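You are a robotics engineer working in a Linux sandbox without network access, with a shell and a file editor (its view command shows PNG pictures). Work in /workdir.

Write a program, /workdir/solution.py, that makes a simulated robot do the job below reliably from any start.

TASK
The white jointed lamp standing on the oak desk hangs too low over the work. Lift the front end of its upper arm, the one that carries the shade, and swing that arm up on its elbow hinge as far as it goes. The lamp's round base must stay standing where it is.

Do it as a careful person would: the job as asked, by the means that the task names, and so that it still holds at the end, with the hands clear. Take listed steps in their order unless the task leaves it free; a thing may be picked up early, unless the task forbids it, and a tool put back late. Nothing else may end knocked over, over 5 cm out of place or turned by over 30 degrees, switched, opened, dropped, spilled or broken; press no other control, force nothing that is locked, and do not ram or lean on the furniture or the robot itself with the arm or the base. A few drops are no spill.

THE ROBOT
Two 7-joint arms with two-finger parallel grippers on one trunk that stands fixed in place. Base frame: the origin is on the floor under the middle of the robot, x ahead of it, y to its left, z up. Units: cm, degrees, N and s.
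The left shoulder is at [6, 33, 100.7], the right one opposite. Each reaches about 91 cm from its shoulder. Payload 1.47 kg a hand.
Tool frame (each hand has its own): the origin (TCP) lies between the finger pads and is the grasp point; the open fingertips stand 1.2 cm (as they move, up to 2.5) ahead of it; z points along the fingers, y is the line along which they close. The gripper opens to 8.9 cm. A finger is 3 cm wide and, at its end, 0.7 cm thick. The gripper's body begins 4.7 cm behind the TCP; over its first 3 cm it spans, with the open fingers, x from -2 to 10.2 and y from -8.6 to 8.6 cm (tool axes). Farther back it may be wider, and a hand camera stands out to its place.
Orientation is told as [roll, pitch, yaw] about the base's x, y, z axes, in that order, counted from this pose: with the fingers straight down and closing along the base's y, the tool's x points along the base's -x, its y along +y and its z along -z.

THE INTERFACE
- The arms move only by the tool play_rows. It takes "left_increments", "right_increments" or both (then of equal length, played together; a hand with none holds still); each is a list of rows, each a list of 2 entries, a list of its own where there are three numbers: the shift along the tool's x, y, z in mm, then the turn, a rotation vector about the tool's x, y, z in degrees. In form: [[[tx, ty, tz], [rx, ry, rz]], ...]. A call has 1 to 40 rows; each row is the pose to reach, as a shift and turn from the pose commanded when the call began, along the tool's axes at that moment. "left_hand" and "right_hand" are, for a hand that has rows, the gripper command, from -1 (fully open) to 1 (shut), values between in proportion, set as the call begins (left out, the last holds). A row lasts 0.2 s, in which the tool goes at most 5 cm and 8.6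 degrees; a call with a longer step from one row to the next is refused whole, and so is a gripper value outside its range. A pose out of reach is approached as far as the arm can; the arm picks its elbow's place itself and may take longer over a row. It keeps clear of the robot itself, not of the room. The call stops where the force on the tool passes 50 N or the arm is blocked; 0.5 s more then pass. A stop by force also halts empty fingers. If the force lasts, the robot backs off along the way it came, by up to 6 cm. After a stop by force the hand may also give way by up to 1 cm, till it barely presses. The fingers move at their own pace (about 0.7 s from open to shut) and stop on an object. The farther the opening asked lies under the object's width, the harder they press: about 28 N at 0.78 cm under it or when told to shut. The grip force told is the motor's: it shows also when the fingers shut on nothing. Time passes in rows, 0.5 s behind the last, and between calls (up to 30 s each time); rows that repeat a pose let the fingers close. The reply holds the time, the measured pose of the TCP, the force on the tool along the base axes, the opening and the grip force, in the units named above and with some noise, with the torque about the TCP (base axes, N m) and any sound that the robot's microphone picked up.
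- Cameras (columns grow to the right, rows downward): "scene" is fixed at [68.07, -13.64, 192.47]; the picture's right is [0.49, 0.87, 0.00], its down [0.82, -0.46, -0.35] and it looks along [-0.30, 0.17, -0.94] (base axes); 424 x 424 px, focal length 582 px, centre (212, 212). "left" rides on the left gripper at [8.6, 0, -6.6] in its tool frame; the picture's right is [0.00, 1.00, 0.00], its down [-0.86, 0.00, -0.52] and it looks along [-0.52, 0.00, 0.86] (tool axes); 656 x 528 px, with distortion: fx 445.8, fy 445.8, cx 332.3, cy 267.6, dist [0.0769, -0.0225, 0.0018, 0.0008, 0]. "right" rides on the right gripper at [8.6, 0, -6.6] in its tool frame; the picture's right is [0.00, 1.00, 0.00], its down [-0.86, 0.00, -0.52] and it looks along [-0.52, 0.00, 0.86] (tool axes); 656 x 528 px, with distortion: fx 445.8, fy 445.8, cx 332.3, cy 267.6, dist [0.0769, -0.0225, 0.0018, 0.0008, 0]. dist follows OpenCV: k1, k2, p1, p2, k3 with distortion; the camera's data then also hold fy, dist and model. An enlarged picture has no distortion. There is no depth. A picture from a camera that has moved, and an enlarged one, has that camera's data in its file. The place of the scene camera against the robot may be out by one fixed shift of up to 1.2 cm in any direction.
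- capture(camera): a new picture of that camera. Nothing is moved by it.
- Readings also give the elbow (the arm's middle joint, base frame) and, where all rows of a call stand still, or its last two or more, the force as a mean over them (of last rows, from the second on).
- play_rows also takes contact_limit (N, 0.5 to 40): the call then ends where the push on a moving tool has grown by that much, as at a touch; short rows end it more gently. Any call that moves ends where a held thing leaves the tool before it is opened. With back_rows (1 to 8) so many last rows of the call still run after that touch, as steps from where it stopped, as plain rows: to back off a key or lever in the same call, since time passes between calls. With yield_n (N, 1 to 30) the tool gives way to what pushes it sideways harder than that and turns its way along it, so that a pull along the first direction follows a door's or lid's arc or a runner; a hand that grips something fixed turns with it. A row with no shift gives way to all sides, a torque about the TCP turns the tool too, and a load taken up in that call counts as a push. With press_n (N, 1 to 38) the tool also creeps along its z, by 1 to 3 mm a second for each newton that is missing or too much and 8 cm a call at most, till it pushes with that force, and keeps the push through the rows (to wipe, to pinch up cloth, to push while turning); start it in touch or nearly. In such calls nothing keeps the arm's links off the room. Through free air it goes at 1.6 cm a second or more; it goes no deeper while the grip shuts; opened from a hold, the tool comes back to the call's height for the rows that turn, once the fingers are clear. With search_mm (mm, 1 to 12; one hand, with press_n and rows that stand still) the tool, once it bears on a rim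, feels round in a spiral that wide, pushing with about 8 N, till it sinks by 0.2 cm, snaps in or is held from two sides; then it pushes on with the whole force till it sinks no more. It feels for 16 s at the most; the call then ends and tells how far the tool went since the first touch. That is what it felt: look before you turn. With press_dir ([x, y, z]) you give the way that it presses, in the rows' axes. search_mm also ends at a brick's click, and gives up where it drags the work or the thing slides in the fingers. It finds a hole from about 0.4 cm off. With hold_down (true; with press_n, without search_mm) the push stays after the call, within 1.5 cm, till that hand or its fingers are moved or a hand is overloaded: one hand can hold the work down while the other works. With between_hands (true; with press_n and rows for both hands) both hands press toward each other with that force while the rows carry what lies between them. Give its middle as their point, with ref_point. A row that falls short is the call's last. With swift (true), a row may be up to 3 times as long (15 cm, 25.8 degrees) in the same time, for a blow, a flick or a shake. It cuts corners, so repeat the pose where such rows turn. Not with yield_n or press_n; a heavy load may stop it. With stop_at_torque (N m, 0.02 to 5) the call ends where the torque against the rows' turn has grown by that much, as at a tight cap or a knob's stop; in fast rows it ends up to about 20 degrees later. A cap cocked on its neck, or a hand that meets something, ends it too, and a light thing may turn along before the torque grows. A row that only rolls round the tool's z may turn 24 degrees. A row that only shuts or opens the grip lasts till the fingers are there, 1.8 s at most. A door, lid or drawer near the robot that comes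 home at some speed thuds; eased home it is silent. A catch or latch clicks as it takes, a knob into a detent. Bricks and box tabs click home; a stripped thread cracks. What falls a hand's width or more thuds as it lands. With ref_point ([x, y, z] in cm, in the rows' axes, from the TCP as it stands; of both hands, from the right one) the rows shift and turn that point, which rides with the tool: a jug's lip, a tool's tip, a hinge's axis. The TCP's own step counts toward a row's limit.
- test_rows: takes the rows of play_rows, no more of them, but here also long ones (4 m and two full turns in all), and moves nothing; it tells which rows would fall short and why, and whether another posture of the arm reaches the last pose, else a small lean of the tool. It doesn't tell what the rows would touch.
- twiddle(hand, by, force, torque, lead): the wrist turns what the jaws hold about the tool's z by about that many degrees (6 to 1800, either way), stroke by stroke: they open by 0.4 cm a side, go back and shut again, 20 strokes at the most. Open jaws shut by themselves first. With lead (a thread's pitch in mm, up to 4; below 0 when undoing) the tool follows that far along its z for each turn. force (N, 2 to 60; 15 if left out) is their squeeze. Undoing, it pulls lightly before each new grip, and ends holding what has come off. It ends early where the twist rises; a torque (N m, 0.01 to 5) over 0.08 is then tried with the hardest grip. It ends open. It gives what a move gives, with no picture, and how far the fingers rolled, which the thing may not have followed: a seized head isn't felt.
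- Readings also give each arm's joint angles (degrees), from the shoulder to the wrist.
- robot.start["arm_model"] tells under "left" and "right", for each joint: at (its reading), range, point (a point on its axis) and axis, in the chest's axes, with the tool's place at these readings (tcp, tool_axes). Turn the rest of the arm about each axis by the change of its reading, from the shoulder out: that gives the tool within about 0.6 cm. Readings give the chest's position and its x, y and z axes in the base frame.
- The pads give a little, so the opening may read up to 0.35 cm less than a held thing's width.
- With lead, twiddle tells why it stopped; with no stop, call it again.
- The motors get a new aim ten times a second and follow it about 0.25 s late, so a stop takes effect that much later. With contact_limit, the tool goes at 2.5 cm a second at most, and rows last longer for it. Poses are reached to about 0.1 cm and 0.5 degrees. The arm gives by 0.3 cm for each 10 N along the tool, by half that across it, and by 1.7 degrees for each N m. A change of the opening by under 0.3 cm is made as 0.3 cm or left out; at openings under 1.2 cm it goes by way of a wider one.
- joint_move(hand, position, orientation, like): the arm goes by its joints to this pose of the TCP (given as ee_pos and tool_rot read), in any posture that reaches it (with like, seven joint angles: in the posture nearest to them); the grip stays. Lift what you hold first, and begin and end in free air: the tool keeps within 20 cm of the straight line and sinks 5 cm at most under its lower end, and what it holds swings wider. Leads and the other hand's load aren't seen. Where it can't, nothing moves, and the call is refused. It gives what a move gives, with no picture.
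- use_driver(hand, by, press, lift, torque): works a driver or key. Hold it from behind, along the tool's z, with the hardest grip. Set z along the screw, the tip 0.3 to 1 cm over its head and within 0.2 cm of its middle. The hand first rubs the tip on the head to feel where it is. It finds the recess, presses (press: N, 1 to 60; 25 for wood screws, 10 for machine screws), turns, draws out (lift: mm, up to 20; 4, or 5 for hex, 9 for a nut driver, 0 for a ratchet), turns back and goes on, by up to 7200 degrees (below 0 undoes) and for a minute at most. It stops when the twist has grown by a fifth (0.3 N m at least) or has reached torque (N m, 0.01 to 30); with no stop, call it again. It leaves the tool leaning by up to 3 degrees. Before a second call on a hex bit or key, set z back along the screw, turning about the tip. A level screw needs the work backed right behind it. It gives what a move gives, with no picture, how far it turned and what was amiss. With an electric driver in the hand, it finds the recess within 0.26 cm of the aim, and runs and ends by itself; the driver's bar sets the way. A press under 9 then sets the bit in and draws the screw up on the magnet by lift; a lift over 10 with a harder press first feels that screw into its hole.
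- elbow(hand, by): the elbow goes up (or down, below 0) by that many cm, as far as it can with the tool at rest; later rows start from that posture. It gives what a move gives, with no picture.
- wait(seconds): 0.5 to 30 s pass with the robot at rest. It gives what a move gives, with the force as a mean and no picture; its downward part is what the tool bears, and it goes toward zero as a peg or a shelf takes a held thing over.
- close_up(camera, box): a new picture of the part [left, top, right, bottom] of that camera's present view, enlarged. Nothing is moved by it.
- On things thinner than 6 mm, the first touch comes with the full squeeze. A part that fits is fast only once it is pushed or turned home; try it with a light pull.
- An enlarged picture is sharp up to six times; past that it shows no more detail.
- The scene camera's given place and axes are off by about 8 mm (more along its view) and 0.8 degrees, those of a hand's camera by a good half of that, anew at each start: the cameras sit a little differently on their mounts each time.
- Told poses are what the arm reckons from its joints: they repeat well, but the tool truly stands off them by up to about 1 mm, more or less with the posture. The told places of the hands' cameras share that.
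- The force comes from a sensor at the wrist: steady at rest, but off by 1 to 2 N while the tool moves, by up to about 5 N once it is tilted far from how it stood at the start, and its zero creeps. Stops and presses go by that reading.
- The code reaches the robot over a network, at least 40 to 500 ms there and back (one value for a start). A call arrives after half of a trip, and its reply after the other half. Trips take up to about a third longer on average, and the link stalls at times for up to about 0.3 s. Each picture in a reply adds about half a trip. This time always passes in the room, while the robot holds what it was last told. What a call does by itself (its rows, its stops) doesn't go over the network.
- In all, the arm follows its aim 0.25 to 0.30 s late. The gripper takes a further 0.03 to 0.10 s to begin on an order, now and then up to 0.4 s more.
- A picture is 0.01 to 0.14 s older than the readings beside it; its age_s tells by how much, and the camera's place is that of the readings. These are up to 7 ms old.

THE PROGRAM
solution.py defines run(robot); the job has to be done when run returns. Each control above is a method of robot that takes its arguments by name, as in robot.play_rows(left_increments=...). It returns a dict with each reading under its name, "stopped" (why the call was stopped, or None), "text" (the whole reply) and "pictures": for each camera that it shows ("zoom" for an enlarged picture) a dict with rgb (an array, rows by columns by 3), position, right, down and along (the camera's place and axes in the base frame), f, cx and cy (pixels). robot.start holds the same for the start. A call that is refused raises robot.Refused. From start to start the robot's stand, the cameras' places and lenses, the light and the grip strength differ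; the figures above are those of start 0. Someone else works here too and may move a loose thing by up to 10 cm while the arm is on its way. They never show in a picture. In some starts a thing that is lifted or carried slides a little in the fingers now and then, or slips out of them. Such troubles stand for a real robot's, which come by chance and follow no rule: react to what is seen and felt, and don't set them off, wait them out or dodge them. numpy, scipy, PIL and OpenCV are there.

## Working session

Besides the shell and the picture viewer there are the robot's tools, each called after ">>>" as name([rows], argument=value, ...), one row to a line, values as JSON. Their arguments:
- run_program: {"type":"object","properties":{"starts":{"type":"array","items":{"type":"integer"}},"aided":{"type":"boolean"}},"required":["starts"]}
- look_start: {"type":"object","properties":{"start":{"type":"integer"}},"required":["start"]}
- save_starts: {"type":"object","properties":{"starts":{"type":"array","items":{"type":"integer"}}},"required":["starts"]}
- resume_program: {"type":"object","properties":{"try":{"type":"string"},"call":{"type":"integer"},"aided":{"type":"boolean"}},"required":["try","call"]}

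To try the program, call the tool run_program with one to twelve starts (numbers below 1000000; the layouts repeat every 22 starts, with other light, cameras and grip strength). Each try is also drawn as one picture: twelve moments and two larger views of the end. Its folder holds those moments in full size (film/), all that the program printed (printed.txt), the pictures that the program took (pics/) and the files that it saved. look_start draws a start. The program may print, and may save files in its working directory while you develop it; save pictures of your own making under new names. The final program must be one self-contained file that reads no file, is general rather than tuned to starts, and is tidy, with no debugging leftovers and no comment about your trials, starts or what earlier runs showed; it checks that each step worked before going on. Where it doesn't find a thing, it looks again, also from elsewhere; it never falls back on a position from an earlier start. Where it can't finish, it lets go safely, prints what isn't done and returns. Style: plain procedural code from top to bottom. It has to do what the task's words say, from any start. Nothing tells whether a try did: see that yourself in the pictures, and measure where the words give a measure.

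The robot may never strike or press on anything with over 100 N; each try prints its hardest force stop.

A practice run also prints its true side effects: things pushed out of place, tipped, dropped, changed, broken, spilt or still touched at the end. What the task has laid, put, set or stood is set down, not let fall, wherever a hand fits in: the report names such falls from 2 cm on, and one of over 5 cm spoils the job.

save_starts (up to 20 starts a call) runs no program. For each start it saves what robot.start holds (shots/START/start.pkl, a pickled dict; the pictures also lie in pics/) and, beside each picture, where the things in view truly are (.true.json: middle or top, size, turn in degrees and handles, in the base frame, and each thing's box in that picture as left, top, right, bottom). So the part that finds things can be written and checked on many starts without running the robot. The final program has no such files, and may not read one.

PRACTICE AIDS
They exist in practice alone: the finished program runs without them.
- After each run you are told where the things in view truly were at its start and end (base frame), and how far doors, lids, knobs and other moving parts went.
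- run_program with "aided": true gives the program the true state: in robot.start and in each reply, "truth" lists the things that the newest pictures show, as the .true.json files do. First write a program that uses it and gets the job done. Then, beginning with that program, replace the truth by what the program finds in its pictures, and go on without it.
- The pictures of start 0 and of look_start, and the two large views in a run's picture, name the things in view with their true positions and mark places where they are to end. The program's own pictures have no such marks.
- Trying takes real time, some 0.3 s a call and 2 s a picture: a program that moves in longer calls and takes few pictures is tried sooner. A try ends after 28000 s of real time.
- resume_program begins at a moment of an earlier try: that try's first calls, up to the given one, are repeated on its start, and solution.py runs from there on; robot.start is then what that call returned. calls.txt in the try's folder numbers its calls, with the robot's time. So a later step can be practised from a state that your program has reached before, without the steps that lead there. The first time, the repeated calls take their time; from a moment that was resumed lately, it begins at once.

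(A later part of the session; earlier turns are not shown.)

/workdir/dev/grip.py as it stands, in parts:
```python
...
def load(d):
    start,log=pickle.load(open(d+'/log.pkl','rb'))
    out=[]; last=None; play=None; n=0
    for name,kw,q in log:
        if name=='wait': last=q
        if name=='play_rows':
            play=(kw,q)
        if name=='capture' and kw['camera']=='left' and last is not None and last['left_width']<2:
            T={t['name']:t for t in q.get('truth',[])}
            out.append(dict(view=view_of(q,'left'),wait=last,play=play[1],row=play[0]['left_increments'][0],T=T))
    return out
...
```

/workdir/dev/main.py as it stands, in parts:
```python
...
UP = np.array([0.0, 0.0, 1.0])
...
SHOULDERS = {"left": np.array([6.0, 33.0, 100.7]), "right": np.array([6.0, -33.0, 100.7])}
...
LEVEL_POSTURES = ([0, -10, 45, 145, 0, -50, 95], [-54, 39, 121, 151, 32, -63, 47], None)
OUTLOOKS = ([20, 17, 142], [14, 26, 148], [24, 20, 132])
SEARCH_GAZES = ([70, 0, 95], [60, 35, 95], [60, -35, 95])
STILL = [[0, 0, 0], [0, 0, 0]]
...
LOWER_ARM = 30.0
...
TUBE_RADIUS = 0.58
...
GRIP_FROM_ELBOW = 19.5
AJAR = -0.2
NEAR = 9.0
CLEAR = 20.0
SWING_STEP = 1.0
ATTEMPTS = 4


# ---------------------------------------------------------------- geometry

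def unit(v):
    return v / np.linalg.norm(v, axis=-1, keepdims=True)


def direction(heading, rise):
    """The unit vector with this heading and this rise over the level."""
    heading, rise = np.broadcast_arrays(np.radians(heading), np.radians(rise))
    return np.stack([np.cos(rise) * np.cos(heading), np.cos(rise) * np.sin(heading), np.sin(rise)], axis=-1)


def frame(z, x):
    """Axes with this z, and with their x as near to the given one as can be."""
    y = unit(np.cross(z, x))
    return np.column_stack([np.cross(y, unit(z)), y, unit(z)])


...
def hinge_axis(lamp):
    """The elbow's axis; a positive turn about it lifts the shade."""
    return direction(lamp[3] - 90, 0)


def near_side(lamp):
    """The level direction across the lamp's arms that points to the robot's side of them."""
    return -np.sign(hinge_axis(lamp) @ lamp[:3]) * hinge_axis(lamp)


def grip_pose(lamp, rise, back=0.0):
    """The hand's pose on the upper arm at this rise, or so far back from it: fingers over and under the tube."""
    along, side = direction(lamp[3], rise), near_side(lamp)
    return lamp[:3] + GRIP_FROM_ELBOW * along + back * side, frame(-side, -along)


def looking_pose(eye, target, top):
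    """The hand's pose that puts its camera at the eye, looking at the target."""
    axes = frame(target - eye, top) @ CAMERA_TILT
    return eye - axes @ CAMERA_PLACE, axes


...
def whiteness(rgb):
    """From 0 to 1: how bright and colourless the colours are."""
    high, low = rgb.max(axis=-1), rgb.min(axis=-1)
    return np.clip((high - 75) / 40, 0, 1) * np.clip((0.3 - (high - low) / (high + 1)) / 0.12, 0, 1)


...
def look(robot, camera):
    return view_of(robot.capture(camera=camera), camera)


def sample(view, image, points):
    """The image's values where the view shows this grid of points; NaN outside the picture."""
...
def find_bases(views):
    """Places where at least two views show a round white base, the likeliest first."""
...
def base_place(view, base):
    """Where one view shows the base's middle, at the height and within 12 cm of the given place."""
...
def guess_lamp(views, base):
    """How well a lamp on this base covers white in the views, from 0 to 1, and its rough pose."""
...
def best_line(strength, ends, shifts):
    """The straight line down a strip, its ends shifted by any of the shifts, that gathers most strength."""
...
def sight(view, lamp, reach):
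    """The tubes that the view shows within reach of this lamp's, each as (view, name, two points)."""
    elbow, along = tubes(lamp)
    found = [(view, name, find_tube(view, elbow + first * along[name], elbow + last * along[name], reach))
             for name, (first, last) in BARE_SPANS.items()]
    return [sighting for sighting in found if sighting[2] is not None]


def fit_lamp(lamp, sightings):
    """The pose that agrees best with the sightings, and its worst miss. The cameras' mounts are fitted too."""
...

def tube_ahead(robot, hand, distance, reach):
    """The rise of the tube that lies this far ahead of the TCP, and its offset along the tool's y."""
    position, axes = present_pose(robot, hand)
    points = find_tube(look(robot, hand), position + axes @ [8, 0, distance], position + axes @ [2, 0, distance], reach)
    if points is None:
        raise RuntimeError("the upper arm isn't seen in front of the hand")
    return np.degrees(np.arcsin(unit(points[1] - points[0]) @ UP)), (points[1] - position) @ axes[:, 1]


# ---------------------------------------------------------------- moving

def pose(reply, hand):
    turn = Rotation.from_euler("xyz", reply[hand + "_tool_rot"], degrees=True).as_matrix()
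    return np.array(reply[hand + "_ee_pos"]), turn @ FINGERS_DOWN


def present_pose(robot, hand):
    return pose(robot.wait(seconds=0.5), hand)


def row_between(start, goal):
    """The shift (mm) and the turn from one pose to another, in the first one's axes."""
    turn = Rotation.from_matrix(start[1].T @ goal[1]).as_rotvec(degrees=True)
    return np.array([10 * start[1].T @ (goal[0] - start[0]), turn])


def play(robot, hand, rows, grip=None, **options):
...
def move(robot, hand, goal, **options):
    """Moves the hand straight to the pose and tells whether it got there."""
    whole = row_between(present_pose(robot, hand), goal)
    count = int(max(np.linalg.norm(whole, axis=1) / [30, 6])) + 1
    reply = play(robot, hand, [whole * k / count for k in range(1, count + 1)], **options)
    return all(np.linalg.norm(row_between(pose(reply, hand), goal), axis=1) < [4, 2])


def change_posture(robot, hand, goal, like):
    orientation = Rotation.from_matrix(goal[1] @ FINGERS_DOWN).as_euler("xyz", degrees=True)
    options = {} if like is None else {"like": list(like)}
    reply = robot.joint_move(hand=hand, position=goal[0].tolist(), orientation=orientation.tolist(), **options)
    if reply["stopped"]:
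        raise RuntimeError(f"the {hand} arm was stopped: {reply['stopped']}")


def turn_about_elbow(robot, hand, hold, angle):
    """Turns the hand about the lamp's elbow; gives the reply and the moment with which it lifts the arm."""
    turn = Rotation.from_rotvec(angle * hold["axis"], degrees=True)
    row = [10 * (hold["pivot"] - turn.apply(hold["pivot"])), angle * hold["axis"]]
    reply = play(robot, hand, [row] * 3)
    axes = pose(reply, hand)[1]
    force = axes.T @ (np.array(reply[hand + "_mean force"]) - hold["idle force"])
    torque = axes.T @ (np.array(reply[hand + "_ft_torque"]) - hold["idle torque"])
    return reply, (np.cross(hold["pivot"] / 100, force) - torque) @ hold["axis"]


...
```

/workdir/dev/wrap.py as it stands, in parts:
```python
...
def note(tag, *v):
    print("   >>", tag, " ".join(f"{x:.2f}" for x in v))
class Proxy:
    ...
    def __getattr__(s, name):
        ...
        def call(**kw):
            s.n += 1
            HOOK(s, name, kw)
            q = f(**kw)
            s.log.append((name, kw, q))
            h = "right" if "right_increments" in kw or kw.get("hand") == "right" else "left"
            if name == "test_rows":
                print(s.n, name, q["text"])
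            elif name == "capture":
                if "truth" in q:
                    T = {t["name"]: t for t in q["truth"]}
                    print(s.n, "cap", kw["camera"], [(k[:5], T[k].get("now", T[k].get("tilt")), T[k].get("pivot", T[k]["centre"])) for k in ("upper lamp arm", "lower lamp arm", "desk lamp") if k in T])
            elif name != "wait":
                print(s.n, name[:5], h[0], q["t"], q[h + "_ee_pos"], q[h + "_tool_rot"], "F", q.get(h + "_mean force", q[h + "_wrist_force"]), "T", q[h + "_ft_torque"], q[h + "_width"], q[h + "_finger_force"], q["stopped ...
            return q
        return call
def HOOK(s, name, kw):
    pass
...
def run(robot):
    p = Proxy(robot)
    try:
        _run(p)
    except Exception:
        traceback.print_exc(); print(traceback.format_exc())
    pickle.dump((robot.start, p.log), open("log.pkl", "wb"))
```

View /workdir/dev/m.png

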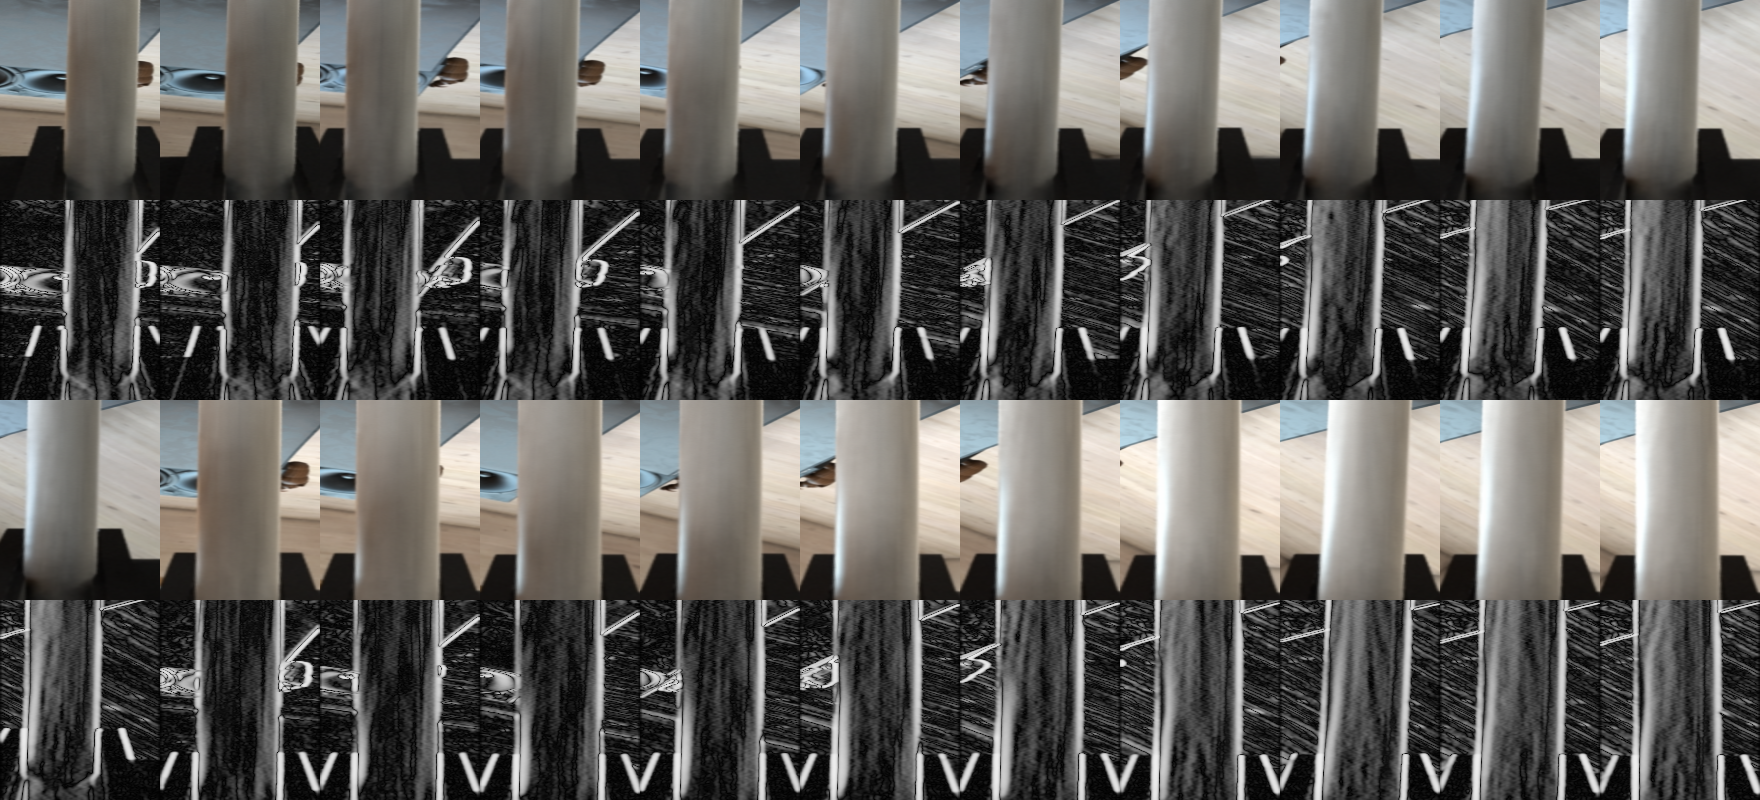

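```bash
cd /workdir; cat > dev/g2.py <<'EOF'
import sys; sys.path.insert(0,'dev')
from grip import *
np.set_printoptions(suppress=True,precision=2,linewidth=200)
def edges(s):
    p,a=pose(s['wait'],'left')
    x0,x1=8.0,2.5
    line=np.linspace(p+a@[x0,0,0],p+a@[x1,0,0],60); step=0.015; off=np.arange(-1.5,1.5,step)
    st=sample(s['view'],s['view']['smooth'],line[:,None]+off[:,None]*a[:,1])
    g=np.nan_to_num(np.linalg.norm(np.gradient(cv2.GaussianBlur(st,(9,1),1.2),axis=1),axis=2)); g=g/(g+6)
    res=[]
    for sg in (-1,1):
        c=(sg*0.58+1.5)/step
        e,q=best_line(g,(c,c),np.arange(-36,37,1.0)); e,q=best_line(g,e,np.arange(-1.5,1.6,0.1))
        y=e*step-1.5
        res+= [np.degrees((y[1]-y[0])/(x0-x1)),y[1],q]
    return np.array(res),p,a,np.nanmean(whiteness(st[:,100]))
for d in sys.argv[1:]:
    S=load(d); print(d)
    for k,s in enumerate(S):
        r,p,a,w=edges(s)
        P=np.array(S[0]['T']['upper lamp arm']['pivot']) 
        hand=np.degrees(np.arcsin(-a[2,0])); posang=np.degrees(np.arcsin(unit(p-P)[2]))
        T=s['T']; 
        print(k+1,T['upper lamp arm']['now'],'edges',r,'w %.2f'%w,'hand-k %.2f pos-k %.2f'%(hand-k,posang-k),'lag2 L %.2f R %.2f'%(posang-hand-r[0],posang-hand-r[3]),np.array(s['wait']['left_wrist_force']),s['wait']['left_width'])
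EOF
python dev/g2.py runs/012_start0 runs/012_start1 runs/012_start2
```

```text
runs/012_start0
1 0.0 edges [-1.08 -0.25  0.7  -0.81  0.82  0.75] w 0.53 hand-k 11.70 pos-k 11.33 lag2 L 0.70 R 0.44 [  2.5  -0.6 -10.8] 1.11
2 0.9 edges [-1.11 -0.27  0.71 -0.77  0.81  0.78] w 0.66 hand-k 11.60 pos-k 11.35 lag2 L 0.85 R 0.51 [  2.7  -0.5 -10.8] 1.11
3 1.9 edges [-1.19 -0.28  0.68 -0.73  0.82  0.76] w 0.43 hand-k 11.50 pos-k 11.18 lag2 L 0.87 R 0.41 [  2.5  -0.7 -11.3] 1.11
runs/012_start1
1 0.0 edges [-0.7  -0.84  0.7   0.27  0.26  0.72] w 0.72 hand-k 11.40 pos-k 10.99 lag2 L 0.29 R -0.67 [-2.7 -2.1 -4.9] 1.12
2 0.6 edges [-0.86 -0.84  0.7   0.17  0.27  0.71] w 0.70 hand-k 11.40 pos-k 10.89 lag2 L 0.35 R -0.69 [-0.3 -0.6 -9.7] 1.12
3 1.6 edges [-0.8  -0.84  0.72  0.02  0.26  0.75] w 0.94 hand-k 11.30 pos-k 10.87 lag2 L 0.36 R -0.45 [-1.  -0.7 -9.5] 1.12
4 2.7 edges [-0.66 -0.81  0.69  0.23  0.29  0.73] w 0.76 hand-k 11.30 pos-k 10.90 lag2 L 0.26 R -0.63 [-1.  -0.9 -8.4] 1.12
5 3.7 edges [-0.89 -0.84  0.68  0.    0.27  0.73] w 0.74 hand-k 11.50 pos-k 11.02 lag2 L 0.41 R -0.48 [-0.7 -0.5 -9.5] 1.12
6 4.5 edges [-0.91 -0.86  0.68  0.    0.27  0.72] w 0.81 hand-k 11.30 pos-k 10.85 lag2 L 0.46 R -0.45 [-0.7 -0.4 -9.6] 1.12
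7 5.4 edges [-0.98 -0.88  0.67  0.02  0.24  0.72] w 0.76 hand-k 11.20 pos-k 10.78 lag2 L 0.56 R -0.44 [-0.6 -0.3 -9.8] 1.12
8 6.6 edges [-1.08 -0.87  0.67 -0.89  0.24  0.73] w 0.76 hand-k 11.40 pos-k 10.97 lag2 L 0.65 R 0.46 [-1.2 -0.2 -8.6] 1.12
9 7.4 edges [-1.03 -0.85  0.65 -0.91  0.25  0.71] w 0.47 hand-k 11.30 pos-k 10.76 lag2 L 0.50 R 0.37 [-0.6 -0.6 -9.1] 1.12
10 8.4 edges [-0.94 -0.85  0.67 -0.02  0.27  0.74] w 0.69 hand-k 11.20 pos-k 10.77 lag2 L 0.50 R -0.42 [-0.6 -0.6 -9.9] 1.12
11 9.6 edges [-0.69 -0.88  0.68 -0.91  0.21  0.75] w 0.81 hand-k 11.40 pos-k 10.89 lag2 L 0.18 R 0.40 [-1.3 -0.1 -8.8] 1.12
12 10.5 edges [-0.67 -0.84  0.7  -0.91  0.24  0.75] w 0.93 hand-k 11.30 pos-k 10.86 lag2 L 0.24 R 0.47 [-0.9 -0.6 -9. ] 1.12
13 11.5 edges [-0.7  -0.84  0.66 -0.19  0.25  0.78] w 0.83 hand-k 11.40 pos-k 10.85 lag2 L 0.16 R -0.36 [-0.8 -0.8 -9.2] 1.12
14 12.5 edges [-0.66 -0.85  0.66 -0.16  0.24  0.79] w 0.90 hand-k 11.30 pos-k 10.88 lag2 L 0.24 R -0.26 [-0.9 -0.7 -8.6] 1.12
15 13.4 edges [-0.66 -0.82  0.66 -0.19  0.27  0.78] w 0.76 hand-k 11.30 pos-k 10.82 lag2 L 0.18 R -0.29 [-0.9 -0.6 -9.4] 1.12
16 14.2 edges [-0.61 -0.83  0.67 -0.02  0.27  0.78] w 0.83 hand-k 11.20 pos-k 10.85 lag2 L 0.26 R -0.33 [-1.2 -0.4 -9.1] 1.12
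17 15.5 edges [-0.59 -0.85  0.65 -0.2   0.24  0.78] w 0.78 hand-k 11.40 pos-k 10.86 lag2 L 0.05 R -0.34 [-1.3 -0.8 -8.2] 1.12
18 16.2 edges [-0.61 -0.82  0.67 -0.22  0.27  0.79] w 0.85 hand-k 11.20 pos-k 10.72 lag2 L 0.13 R -0.26 [-0.8 -0.4 -9.7] 1.12
19 17.1 edges [-0.56 -0.85  0.66 -0.19  0.24  0.79] w 0.84 hand-k 11.10 pos-k 10.89 lag2 L 0.35 R -0.03 [-1.2 -0.6 -9.1] 1.12
20 18.3 edges [-0.56 -0.84  0.66 -0.3   0.24  0.78] w 0.78 hand-k 11.30 pos-k 10.92 lag2 L 0.18 R -0.09 [-1.5 -0.4 -8.2] 1.12
21 19.2 edges [-0.59 -0.85  0.66 -0.31  0.24  0.79] w 0.83 hand-k 11.20 pos-k 10.74 lag2 L 0.13 R -0.15 [-0.7 -0.4 -9.3] 1.12
22 20.0 edges [-0.63 -0.82  0.66 -0.2   0.27  0.79] w 0.64 hand-k 11.10 pos-k 10.82 lag2 L 0.35 R -0.07 [-1.  -0.1 -9.2] 1.12
23 21.0 edges [-0.64 -0.84  0.69 -0.36  0.25  0.81] w 0.85 hand-k 11.10 pos-k 10.80 lag2 L 0.34 R 0.06 [-1.  -0.5 -9.2] 1.12
24 22.3 edges [-0.66 -0.82  0.68 -0.28  0.27  0.8 ] w 0.73 hand-k 11.40 pos-k 10.96 lag2 L 0.22 R -0.16 [-1.1 -0.8 -8.2] 1.12
25 22.7 edges [-0.73 -0.84  0.69 -0.39  0.25  0.8 ] w 0.73 hand-k 11.00 pos-k 10.75 lag2 L 0.48 R 0.14 [-1.  -0.4 -9.6] 1.12
26 23.9 edges [-0.64 -0.85  0.7  -0.39  0.23  0.8 ] w 0.80 hand-k 11.00 pos-k 10.76 lag2 L 0.40 R 0.15 [-1.1 -0.3 -9.4] 1.12
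27 25.0 edges [-0.67 -0.83  0.71 -0.39  0.26  0.81] w 0.83 hand-k 11.10 pos-k 10.76 lag2 L 0.33 R 0.05 [-0.7 -0.6 -8.9] 1.12
28 25.9 edges [-0.67 -0.83  0.69 -0.39  0.26  0.8 ] w 0.66 hand-k 11.00 pos-k 10.68 lag2 L 0.35 R 0.07 [ -0.9  -0.1 -10.2] 1.12
29 27.1 edges [-0.67 -0.89  0.69 -0.39  0.2   0.8 ] w 0.71 hand-k 11.20 pos-k 10.82 lag2 L 0.29 R 0.01 [-1.2 -0.9 -8.8] 1.12
30 28.0 edges [-0.63 -0.84  0.7  -0.48  0.24  0.8 ] w 0.76 hand-k 11.20 pos-k 10.89 lag2 L 0.32 R 0.18 [-1.  -0.7 -8.9] 1.12
31 28.7 edges [-0.63 -0.84  0.69 -0.36  0.25  0.81] w 0.85 hand-k 11.00 pos-k 10.87 lag2 L 0.49 R 0.23 [-1.1 -0.4 -9.5] 1.12
32 29.5 edges [-0.58 -0.83  0.68 -0.58  0.25  0.82] w 0.90 hand-k 10.90 pos-k 10.74 lag2 L 0.42 R 0.42 [-1.1 -0.3 -9. ] 1.16
33 30.6 edges [-0.7  -0.83  0.69 -0.5   0.24  0.82] w 0.88 hand-k 11.00 pos-k 10.83 lag2 L 0.53 R 0.33 [-0.9 -0.6 -9.6] 1.16
34 31.7 edges [-0.7  -0.83  0.64 -0.52  0.24  0.79] w 0.50 hand-k 11.00 pos-k 10.74 lag2 L 0.45 R 0.26 [-1.  -1.4 -8.6] 1.16
35 32.4 edges [-1.13 -0.74  0.66 -0.58  0.25  0.81] w 0.82 hand-k 10.90 pos-k 10.77 lag2 L 0.99 R 0.44 [-1.  -0.4 -9.6] 1.16
36 33.3 edges [-1.25 -0.73  0.68 -0.53  0.27  0.82] w 0.91 hand-k 10.80 pos-k 10.68 lag2 L 1.13 R 0.41 [-1.  -0.6 -9. ] 1.16
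37 34.0 edges [-1.27 -0.75  0.67 -0.61  0.24  0.81] w 0.84 hand-k 10.70 pos-k 10.87 lag2 L 1.43 R 0.77 [-1.2 -0.5 -9. ] 1.16
38 35.1 edges [-2.28 -0.77  0.68 -0.58  0.25  0.81] w 0.87 hand-k 10.70 pos-k 10.83 lag2 L 2.42 R 0.71 [ -0.8  -0.2 -10. ] 1.16
39 36.3 edges [-0.8  -0.84  0.71 -0.56  0.24  0.81] w 0.84 hand-k 10.80 pos-k 10.94 lag2 L 0.93 R 0.70 [-1.3 -0.3 -8.8] 1.16
40 37.1 edges [-0.89 -0.85  0.72 -0.55  0.24  0.8 ] w 0.80 hand-k 10.70 pos-k 10.77 lag2 L 0.96 R 0.62 [-0.9 -0.6 -9.1] 1.16
41 37.9 edges [-0.98 -0.84  0.73 -0.66  0.24  0.81] w 0.87 hand-k 10.60 pos-k 10.73 lag2 L 1.11 R 0.78 [-0.8 -0.5 -9.5] 1.16
42 38.8 edges [-1.02 -0.84  0.75 -0.66  0.24  0.81] w 0.82 hand-k 10.60 pos-k 10.77 lag2 L 1.18 R 0.82 [-1.1 -0.5 -9.3] 1.16
43 40.0 edges [-1.16 -0.82  0.76 -0.84  0.27  0.8 ] w 0.79 hand-k 10.80 pos-k 10.74 lag2 L 1.10 R 0.79 [-1.  -0.2 -9.3] 1.16
44 40.0 edges [-1.7  -0.82  0.77 -1.45  0.26  0.82] w 0.92 hand-k 10.70 pos-k 10.58 lag2 L 1.58 R 1.33 [ -0.1  -0.1 -11.3] 1.2
45 40.0 edges [-1.53 -0.81  0.76 -1.2   0.28  0.81] w 0.85 hand-k 9.30 pos-k 9.09 lag2 L 1.32 R 0.99 [ -0.4   0.1 -10.3] 1.16
46 40.0 edges [-1.13 -0.84  0.75 -0.88  0.25  0.8 ] w 0.77 hand-k 7.80 pos-k 7.77 lag2 L 1.09 R 0.84 [-0.9 -0.7 -9.4] 1.16
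47 40.0 edges [-1.   -0.83  0.76 -0.67  0.26  0.82] w 0.92 hand-k 6.50 pos-k 6.33 lag2 L 0.83 R 0.50 [-1.3 -1.1 -6.9] 1.16
48 40.0 edges [-0.59 -0.83  0.76 -0.36  0.25  0.81] w 0.78 hand-k 5.00 pos-k 4.79 lag2 L 0.38 R 0.15 [-1.7 -2.1 -4.5] 1.12
49 40.0 edges [-0.58 -0.84  0.76 -0.25  0.25  0.82] w 0.93 hand-k 3.80 pos-k 3.38 lag2 L 0.15 R -0.17 [-1.8 -1.8 -4.2] 1.12
50 40.0 edges [-0.5  -0.84  0.75 -0.2   0.25  0.8 ] w 0.68 hand-k 2.70 pos-k 2.33 lag2 L 0.13 R -0.17 [-0.4 -0.7  1.8] 1.12
runs/012_start2
1 0.6 edges [ 0.52 -0.6   0.65 -0.45  0.53  0.69] w 0.81 hand-k 12.10 pos-k 11.83 lag2 L -0.79 R 0.18 [ 2.8  0.2 -9.1] 1.11
2 1.6 edges [ 0.45 -0.59  0.65 -1.28  0.55  0.7 ] w 0.87 hand-k 12.10 pos-k 11.78 lag2 L -0.78 R 0.96 [ 2.5  0.7 -8.5] 1.11
3 2.5 edges [ 0.73 -0.57  0.66 -0.22  0.57  0.7 ] w 0.91 hand-k 11.90 pos-k 11.72 lag2 L -0.92 R 0.04 [ 2.7  0.9 -9.7] 1.11
4 3.5 edges [ 0.67 -0.61  0.63 -1.16  0.52  0.69] w 0.70 hand-k 12.00 pos-k 11.84 lag2 L -0.84 R 0.99 [ 3.4  1.5 -9.7] 1.11
5 4.6 edges [ 0.72 -0.6   0.63 -1.19  0.52  0.7 ] w 0.82 hand-k 12.10 pos-k 11.92 lag2 L -0.89 R 1.01 [ 2.4  0.8 -9.4] 1.11
6 6.0 edges [ 0.81 -0.57  0.63 -1.13  0.55  0.7 ] w 0.78 hand-k 12.40 pos-k 12.29 lag2 L -0.92 R 1.02 [  4.4   2.8 -11. ] 1.11
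7 7.1 edges [ 0.91 -0.6   0.62  0.64  0.6   0.71] w 0.90 hand-k 12.60 pos-k 12.48 lag2 L -1.02 R -0.76 [  4.4   2.9 -11.4] 1.11
8 8.1 edges [ 0.97 -0.57  0.62 -1.09  0.54  0.74] w 0.93 hand-k 12.60 pos-k 12.43 lag2 L -1.13 R 0.93 [  3.9   2.6 -11.1] 1.11
9 9.1 edges [ 1.08 -0.6   0.61 -0.95  0.5   0.73] w 0.91 hand-k 12.50 pos-k 12.51 lag2 L -1.07 R 0.96 [  4.5   2.8 -10.8] 1.11
10 9.9 edges [ 0.02 -0.66  0.63 -0.94  0.53  0.75] w 0.97 hand-k 12.30 pos-k 12.30 lag2 L -0.01 R 0.94 [  4.    2.6 -11.4] 1.11
11 11.1 edges [ 0.   -0.66  0.62 -0.98  0.52  0.74] w 0.92 hand-k 12.50 pos-k 12.38 lag2 L -0.12 R 0.87 [  4.1   3.2 -11.5] 1.11
12 12.0 edges [ 0.   -0.66  0.64  0.53  0.6   0.75] w 1.00 hand-k 12.40 pos-k 12.27 lag2 L -0.13 R -0.66 [  4.2   2.8 -11.3] 1.11
13 13.1 edges [-0.02 -0.65  0.62  0.48  0.62  0.74] w 0.94 hand-k 12.50 pos-k 12.39 lag2 L -0.10 R -0.60 [  4.3   2.9 -11.5] 1.11
14 14.0 edges [-0.16 -0.68  0.64  0.41  0.59  0.75] w 0.98 hand-k 12.40 pos-k 12.38 lag2 L 0.13 R -0.43 [  4.6   2.6 -12.1] 1.11
15 15.0 edges [-0.02 -0.65  0.66  0.38  0.6   0.74] w 0.95 hand-k 12.50 pos-k 12.39 lag2 L -0.10 R -0.49 [  4.6   3.  -11.7] 1.11
16 16.0 edges [ 0.   -0.67  0.68  0.5   0.59  0.76] w 1.00 hand-k 12.40 pos-k 12.35 lag2 L -0.05 R -0.55 [  4.8   2.1 -11.5] 1.11
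17 17.2 edges [ 0.   -0.67  0.66  0.38  0.59  0.75] w 0.95 hand-k 12.60 pos-k 12.55 lag2 L -0.05 R -0.42 [  3.9   2.7 -10.6] 1.11
18 17.7 edges [ 0.02 -0.66  0.67  0.42  0.59  0.76] w 0.97 hand-k 12.10 pos-k 12.05 lag2 L -0.07 R -0.48 [  4.5   2.2 -12.5] 1.11
19 19.0 edges [-0.17 -0.63  0.67  0.22  0.62  0.76] w 0.95 hand-k 12.50 pos-k 12.30 lag2 L -0.02 R -0.41 [  4.8   2.5 -12. ] 1.11
20 19.9 edges [-0.02 -0.65  0.69  0.28  0.6   0.76] w 0.98 hand-k 12.40 pos-k 12.25 lag2 L -0.13 R -0.43 [  4.9   2.3 -12.3] 1.11
21 21.0 edges [-0.05 -0.66  0.68  0.31  0.58  0.75] w 0.95 hand-k 12.50 pos-k 12.41 lag2 L -0.04 R -0.40 [  3.8   2.7 -11.8] 1.11
22 22.0 edges [-0.02 -0.66  0.71  0.19  0.59  0.77] w 1.00 hand-k 12.40 pos-k 12.35 lag2 L -0.03 R -0.24 [  4.7   2.2 -12.3] 1.11
23 22.9 edges [ 0.16 -0.65  0.7   0.19  0.59  0.76] w 0.98 hand-k 12.30 pos-k 12.28 lag2 L -0.17 R -0.20 [  3.7   2.2 -12.8] 1.11
24 24.1 edges [ 0.   -0.66  0.73  0.02  0.57  0.77] w 0.99 hand-k 12.60 pos-k 12.51 lag2 L -0.09 R -0.10 [  4.1   1.7 -11.8] 1.11
25 25.0 edges [ 0.   -0.67  0.72  0.    0.55  0.77] w 1.00 hand-k 12.40 pos-k 12.39 lag2 L -0.01 R -0.01 [  4.    2.3 -12.6] 1.11
26 25.8 edges [ 0.02 -0.63  0.71  0.17  0.6   0.77] w 0.99 hand-k 12.20 pos-k 12.17 lag2 L -0.05 R -0.20 [  3.2   1.  -12.5] 1.11
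27 27.1 edges [-0.06 -0.63  0.7   0.    0.6   0.77] w 0.99 hand-k 12.60 pos-k 12.46 lag2 L -0.07 R -0.14 [  4.4   2.2 -12. ] 1.11
28 27.8 edges [ 0.   -0.64  0.71  0.17  0.6   0.78] w 1.00 hand-k 12.30 pos-k 12.20 lag2 L -0.10 R -0.27 [  4.    2.2 -12.9] 1.11
29 28.9 edges [-0.02 -0.6   0.7  -0.02  0.61  0.8 ] w 1.00 hand-k 12.50 pos-k 12.25 lag2 L -0.24 R -0.24 [  3.9   1.5 -12.4] 1.11
30 29.8 edges [ 0.02 -0.63  0.71  0.02  0.59  0.79] w 1.00 hand-k 12.20 pos-k 12.12 lag2 L -0.09 R -0.09 [  3.    0.8 -12.5] 1.11
31 31.0 edges [-0.02 -0.63  0.7   0.    0.6   0.79] w 1.00 hand-k 12.50 pos-k 12.37 lag2 L -0.11 R -0.13 [  4.2   1.8 -13.9] 1.11
32 31.9 edges [-0.19 -0.65  0.67  0.    0.58  0.8 ] w 1.00 hand-k 12.40 pos-k 12.26 lag2 L 0.05 R -0.14 [  4.5   1.9 -14.4] 1.11
33 32.9 edges [ 0.   -0.61  0.66  0.02  0.62  0.79] w 1.00 hand-k 12.40 pos-k 12.24 lag2 L -0.16 R -0.17 [  4.1   1.7 -14.1] 1.11
34 34.0 edges [-0.02 -0.63  0.67  0.02  0.59  0.81] w 1.00 hand-k 12.50 pos-k 12.40 lag2 L -0.09 R -0.12 [  4.2   1.8 -14.2] 1.11
35 34.8 edges [-0.02 -0.65  0.68  0.17  0.59  0.81] w 1.00 hand-k 12.30 pos-k 12.25 lag2 L -0.03 R -0.22 [  3.2   1.5 -14.2] 1.11
36 35.9 edges [-0.03 -0.65  0.68  0.27  0.6   0.81] w 1.00 hand-k 12.30 pos-k 12.28 lag2 L 0.01 R -0.29 [  2.9   1.4 -14.3] 1.11
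37 36.9 edges [-0.19 -0.66  0.7  -0.14  0.57  0.81] w 1.00 hand-k 12.40 pos-k 12.34 lag2 L 0.12 R 0.08 [  2.7   1.4 -14.5] 1.11
38 38.0 edges [-0.02 -0.68  0.7   0.03  0.56  0.81] w 1.00 hand-k 12.40 pos-k 12.33 lag2 L -0.05 R -0.10 [  2.8   1.3 -15.2] 1.11
39 38.9 edges [-0.03 -0.69  0.74  0.02  0.54  0.8 ] w 1.00 hand-k 12.40 pos-k 12.42 lag2 L 0.05 R 0.00 [  3.5   1.1 -14.8] 1.11
40 39.9 edges [-0.23 -0.67  0.75  0.    0.58  0.8 ] w 1.00 hand-k 12.40 pos-k 12.26 lag2 L 0.10 R -0.14 [  2.8   1.  -15.1] 1.11
41 40.0 edges [-2.75 -0.52  0.62 -0.02  0.61  0.83] w 1.00 hand-k 12.00 pos-k 12.18 lag2 L 2.93 R 0.19 [  3.3   1.3 -16.4] 1.11
42 40.0 edges [-0.66 -0.63  0.75 -0.39  0.61  0.81] w 1.00 hand-k 11.60 pos-k 12.18 lag2 L 1.24 R 0.97 [  3.9   1.7 -17.1] 1.11
43 40.0 edges [-1.11 -0.59  0.76 -0.88  0.65  0.81] w 1.00 hand-k 11.40 pos-k 12.16 lag2 L 1.87 R 1.63 [  4.3   2.4 -18.4] 1.17
44 40.0 edges [-1.81 -0.57  0.65 -1.52  0.69  0.83] w 1.00 hand-k 11.40 pos-k 12.05 lag2 L 2.47 R 2.17 [  4.5   2.6 -19.5] 1.2
45 40.0 edges [-1.59 -0.57  0.74 -1.27  0.68  0.82] w 1.00 hand-k 10.00 pos-k 10.55 lag2 L 2.14 R 1.81 [  4.4   2.5 -18.4] 1.2
46 40.0 edges [-1.28 -0.59  0.75 -0.92  0.65  0.8 ] w 1.00 hand-k 8.60 pos-k 9.31 lag2 L 1.99 R 1.63 [  4.4   2.5 -18.5] 1.17
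47 40.0 edges [-0.88 -0.63  0.69 -0.59  0.62  0.82] w 1.00 hand-k 6.90 pos-k 7.51 lag2 L 1.48 R 1.20 [  4.2   2.1 -17.9] 1.17
48 40.0 edges [-0.86 -0.62  0.74 -0.63  0.62  0.82] w 1.00 hand-k 5.80 pos-k 6.28 lag2 L 1.34 R 1.11 [  4.1   2.4 -17.3] 1.17
49 40.0 edges [-0.59 -0.63  0.76 -0.38  0.6   0.81] w 1.00 hand-k 4.40 pos-k 4.71 lag2 L 0.90 R 0.68 [  3.6   1.9 -16.3] 1.11
50 40.0 edges [-0.48 -0.62  0.75 -0.22  0.62  0.81] w 1.00 hand-k 3.10 pos-k 3.16 lag2 L 0.55 R 0.28 [  3.4   1.7 -15.8] 1.11
51 40.0 edges [-0.27 -0.64  0.74  0.02  0.6   0.81] w 1.00 hand-k 1.70 pos-k 1.76 lag2 L 0.32 R 0.04 [  2.8   1.4 -15.3] 1.11
52 40.0 edges [-0.3  -0.68  0.68  0.17  0.59  0.81] w 1.00 hand-k 0.60 pos-k 0.43 lag2 L 0.13 R -0.34 [  3.2   0.6 -14. ] 1.11
53 40.0 edges [-0.17 -0.68  0.75  0.19  0.57  0.8 ] w 1.00 hand-k -0.60 pos-k -0.73 lag2 L 0.04 R -0.32 [  3.3   3.2 -13.1] 1.11
54 40.0 edges [ 0.   -0.67  0.74  0.25  0.57  0.81] w 1.00 hand-k -1.90 pos-k -1.96 lag2 L -0.06 R -0.31 [  4.9   3.2 -12.2] 1.11
```

```bash
cd /workdir; python - <<'EOF'
s=open('dev/main.py').read()
a=s.index('def tube_ahead'); b=s.index('# ---------------------------------------------------------------- moving')
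s=s[:a].rstrip('\n')+'\n\n\n'+s[b:]
a=s.index('def turn_about_elbow')
s=s[:a]+'''def load(reply, hand, hold):
    """The force and the torque that the lamp puts on the hand, in the tool's axes."""
    axes = pose(reply, hand)[1]
    return [axes.T @ (np.array(reply[hand + key]) - hold["idle"][hand + key]) for key in ("_wrist_force", "_ft_torque")]


def turn_about_elbow(robot, hand, hold, angle, roll):
    """Carries the hand round the lamp's elbow by the angle, and rolls it on the spot by a little more or less.

    Gives the readings, the moment with which the hand then lifts the arm, and the twist in the fingers.
    """
    shift = hold["elbow"] - Rotation.from_rotvec(angle * hold["axis"], degrees=True).apply(hold["elbow"])
    play(robot, hand, [[10 * shift, (angle + roll) * hold["axis"]]])
    reply = robot.wait(seconds=0.5)
    force, torque = load(reply, hand, hold)
    twist = -torque @ hold["axis"]
    return reply, np.cross(hold["elbow"] / 100, force) @ hold["axis"] + twist, twist


# ---------------------------------------------------------------- the steps

def find_lamp(robot):
    """Looks with both hands, from other places if need be. Gives the lamp's pose, its base and the sightings."""
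    bases = find_bases([look(robot, camera) for camera in CAMERAS])
    for outlook in OUTLOOKS:
        for gaze in [base + 0.9 * LOWER_ARM * UP for base in bases[:1]] + list(SEARCH_GAZES):
            for hand, shoulder in SHOULDERS.items():
                eye = np.array(outlook) * [1, np.sign(shoulder[1]), 1]
                move(robot, hand, looking_pose(eye, np.array(gaze), -UP))
            views = [look(robot, camera) for camera in CAMERAS]
            bases = find_bases(views)
            for base in bases:
                score, lamp = guess_lamp(views, base)
                if score < 0.6:
                    continue
                for reach in (3, 1):
                    sightings = sight(views[0], lamp, reach) + sight(views[1], lamp, reach)
                    lamp, miss = fit_lamp(lamp, sightings)
                if len(sightings) == 4 and miss < 0.2:
                    return lamp, base, sightings
    raise RuntimeError("the lamp isn't found")


def measure_again(robot, hand, lamp, sightings):
    """Adds what the hand sees from where it is to the sightings, and gives the lamp's better pose."""
    seen = sight(look(robot, hand), lamp, 1.5)
    sightings.extend(seen)
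    lamp, miss = fit_lamp(lamp, sightings)
    if miss > 0.2 or "upper" not in [name for _, name, _ in seen]:
        raise RuntimeError("the lamp's arm isn't where it was seen before")
    return lamp


def come_beside(robot, hand, lamp, sightings):
    """Brings the hand beside the lamp, in a posture that reaches the whole swing, measuring on the way."""
    ahead, side = direction(lamp[3], 0), near_side(lamp)
    target = lamp[:3] + 7 * ahead - 6 * UP
    move(robot, hand, looking_pose(target + 33 * side + 17 * UP, target, ahead - UP))
    lamp = measure_again(robot, hand, lamp, sightings)
    beside = lamp[:3] + (CLEAR + 2) * side + 6 * UP, frame(-side, -direction(lamp[3], 10))
    for like in LEVEL_POSTURES:
        try:
            change_posture(robot, hand, beside, like)
        except robot.Refused:
            continue
        lamp = measure_again(robot, hand, lamp, sightings)
        way = [grip_pose(lamp, lamp[4], NEAR)] + [grip_pose(lamp, rise) for rise in np.linspace(lamp[4], 60, 11)]
        start = present_pose(robot, hand)
        rows = [row_between(start, goal).tolist() for goal in way]
        if "every row is in reach" in robot.test_rows(**{hand + "_increments": rows})["text"]:
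            return lamp
    raise RuntimeError("the lamp's arm is out of reach")


def base_shift(robot, watcher, base):
    shift = np.linalg.norm(base_place(look(robot, watcher), base) - base)
    note("base", shift)
    return shift


def reach_in(robot, hand, watcher, lamp, base, sightings):
    """Slides the open fingers over and under the tube, making sure that the lamp is still in its place."""
    for back, options in ((NEAR, {"grip": AJAR}), (0, {"contact_limit": 4})):
        if not move(robot, hand, grip_pose(lamp, lamp[4], back), **options):
            raise RuntimeError("the hand fell short of the lamp's arm")
        if base_shift(robot, watcher, base) > BASE_PLAY:
            raise RuntimeError("the lamp has been moved")
        if back:
            lamp = measure_again(robot, hand, lamp, sightings)
    return lamp


def swing_up(robot, hand, hold):
    """Grips the tube and turns it up step by step, until it stays behind the hand.

    The hand rolls so as to keep in line with the tube. Rolling back and twisting both show how far the tube lags:
    next to nothing while the hinge turns, most of every step once it is at its stop.
    """
    reply = play(robot, hand, [STILL] * 5, grip=1)
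    rolled, twist, lags = 0.0, 0.0, []
    for _ in range(int(90 / SWING_STEP)):
        if abs(reply[hand + "_width"] - 2 * TUBE_RADIUS) > 0.35:
            raise RuntimeError("the tube isn't firmly in the fingers")
        roll = -FOLLOW * twist
        reply, moment, twist = turn_about_elbow(robot, hand, hold, SWING_STEP, roll)
        rolled += roll
        lags.append(GIVE * twist - rolled)
        note("swing", len(lags), moment, twist, rolled, lags[-1], lags[-1] - np.median(lags[-6:-2] or [0]), *load(reply, hand, hold)[0], reply[hand + "_width"])
        DEBUG(robot, len(lags))
        if len(lags) > 4 and lags[-1] - np.median(lags[-6:-2]) > STOP_LAG:
            return
        if np.linalg.norm(load(reply, hand, hold)[0]) > MOST_FORCE:
            raise RuntimeError("the lamp's arm resists too hard")
    raise RuntimeError("the hinge's stop wasn't felt")


def let_go(robot, hand, hold):
    """Turns back just until the hinge alone bears the arm, opens, and gets the fingers off the tube."""
    twist = 0.0
    for _ in range(16):
        reply, moment, twist = turn_about_elbow(robot, hand, hold, -0.5, -FOLLOW * twist)
        note("ease", moment, twist, *load(reply, hand, hold)[0])
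        if moment < 0.6:
            break
    play(robot, hand, [STILL] * 4, grip=AJAR)
    for _ in range(4):
        push = load(robot.wait(seconds=0.5), hand, hold)[0][1]
        note("open", push)
        if abs(push) < 3:
            break
        play(robot, hand, [[[0, 4 * np.sign(push), 0], [0, 0, 0]]])


def draw_back(robot, hand, lamp):
    """Draws the open hand straight out of the lamp's plane."""
    position, axes = pose(play(robot, hand, [STILL] * 4, grip=AJAR), hand)
    side = near_side(lamp)
    move(robot, hand, (position + max(CLEAR - (position - lamp[:3]) @ side, 0) * side, axes))


def check_stays_up(robot, hand, lamp):
    """Looks whether the upper arm still stands as high as the hand that has left it."""
    along = -present_pose(robot, hand)[1][:, 0]
    left_at = np.degrees(np.arcsin(along @ UP))
    seen = {name: points for _, name, points in sight(look(robot, hand), np.r_[lamp[:4], left_at, lamp[5]], 1.5)}
    if "upper" in seen:
        note("end", left_at, np.degrees(np.arcsin(unit(seen["upper"][1] - seen["upper"][0]) @ UP)))
    if "upper" not in seen or np.degrees(np.arcsin(unit(seen["upper"][1] - seen["upper"][0]) @ UP)) < left_at - 2:
        raise RuntimeError("the upper arm isn't seen to stay up")


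def raise_arm(robot):
    """One whole go at the job. Gives how far the lamp's base has shifted."""
    lamp, base, sightings = find_lamp(robot)
    note("found", *lamp, *base)
    hand, watcher = sorted(SHOULDERS, key=lambda h: -unit(SHOULDERS[h] - lamp[:3]) @ near_side(lamp))
    base = base_place(look(robot, watcher), base)
    lamp = come_beside(robot, hand, lamp, sightings)
    try:
        lamp = reach_in(robot, hand, watcher, lamp, base, sightings)
        note("measured", *lamp, len(sightings), fit_lamp(lamp, sightings)[1])
        idle = robot.wait(seconds=1)
        hold = {"idle": idle, "elbow": np.array([GRIP_FROM_ELBOW, 0, 0]), "axis": pose(idle, hand)[1].T @ hinge_axis(lamp)}
        try:
            swing_up(robot, hand, hold)
        finally:
            let_go(robot, hand, hold)
    finally:
        draw_back(robot, hand, lamp)
    check_stays_up(robot, hand, lamp)
    return base_shift(robot, watcher, base)


def run(robot):
    for attempt in range(ATTEMPTS):
        try:
            if attempt:
                for hand in SHOULDERS:
                    change_posture(robot, hand, pose(robot.start, hand), robot.start[hand + "_joint angles"])
            shift = raise_arm(robot)
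        except (RuntimeError, robot.Refused) as trouble:
            print(f"Attempt {attempt + 1} given up: {trouble}")
            continue
        if shift > BASE_PLAY:
            print(f"Not done as asked: the upper arm is up, but the lamp's base has shifted by {shift:.1f} cm.")
        else:
            print("Done: the upper arm is up at its stop, and the base stands where it stood.")
        return
    print("Not done: the lamp's upper arm isn't known to be up at its stop.")
'''
s=s.replace('''SWING_STEP = 1.0
''','''SWING_STEP = 1.0
GIVE = 3.0
FOLLOW = 1.2
STOP_LAG = 1.1
MOST_FORCE = 25.0
BASE_PLAY = 1.2
''').replace('''OUTLOOKS = ([20, 17, 142], [14, 26, 148], [24, 20, 132])''','''CAMERAS = ("left", "right", "scene")
OUTLOOKS = ([20, 17, 142], [14, 26, 146], [22, 13, 150])''')
open('dev/main.py','w').write(s)
w=open('dev/wrap.py').read()
w=w.replace('def HOOK','''def DEBUG(robot, n):
    if n in (20, 36, 39) or n > 40:
        if "truth" in robot.start: robot.capture(camera="right")
def HOOK''')
w=w.replace('''            elif name != "wait":''','''            elif name != "wait" and (len(kw.get(h + "_increments", [0, 0])) > 1 or q["stopped"]):''')
w=w.replace("traceback.print_exc(); ","")
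open('dev/wrap.py','w').write(w)
EOF
cat dev/main.py dev/wrap.py > solution.py
```

```text
(no output)
```

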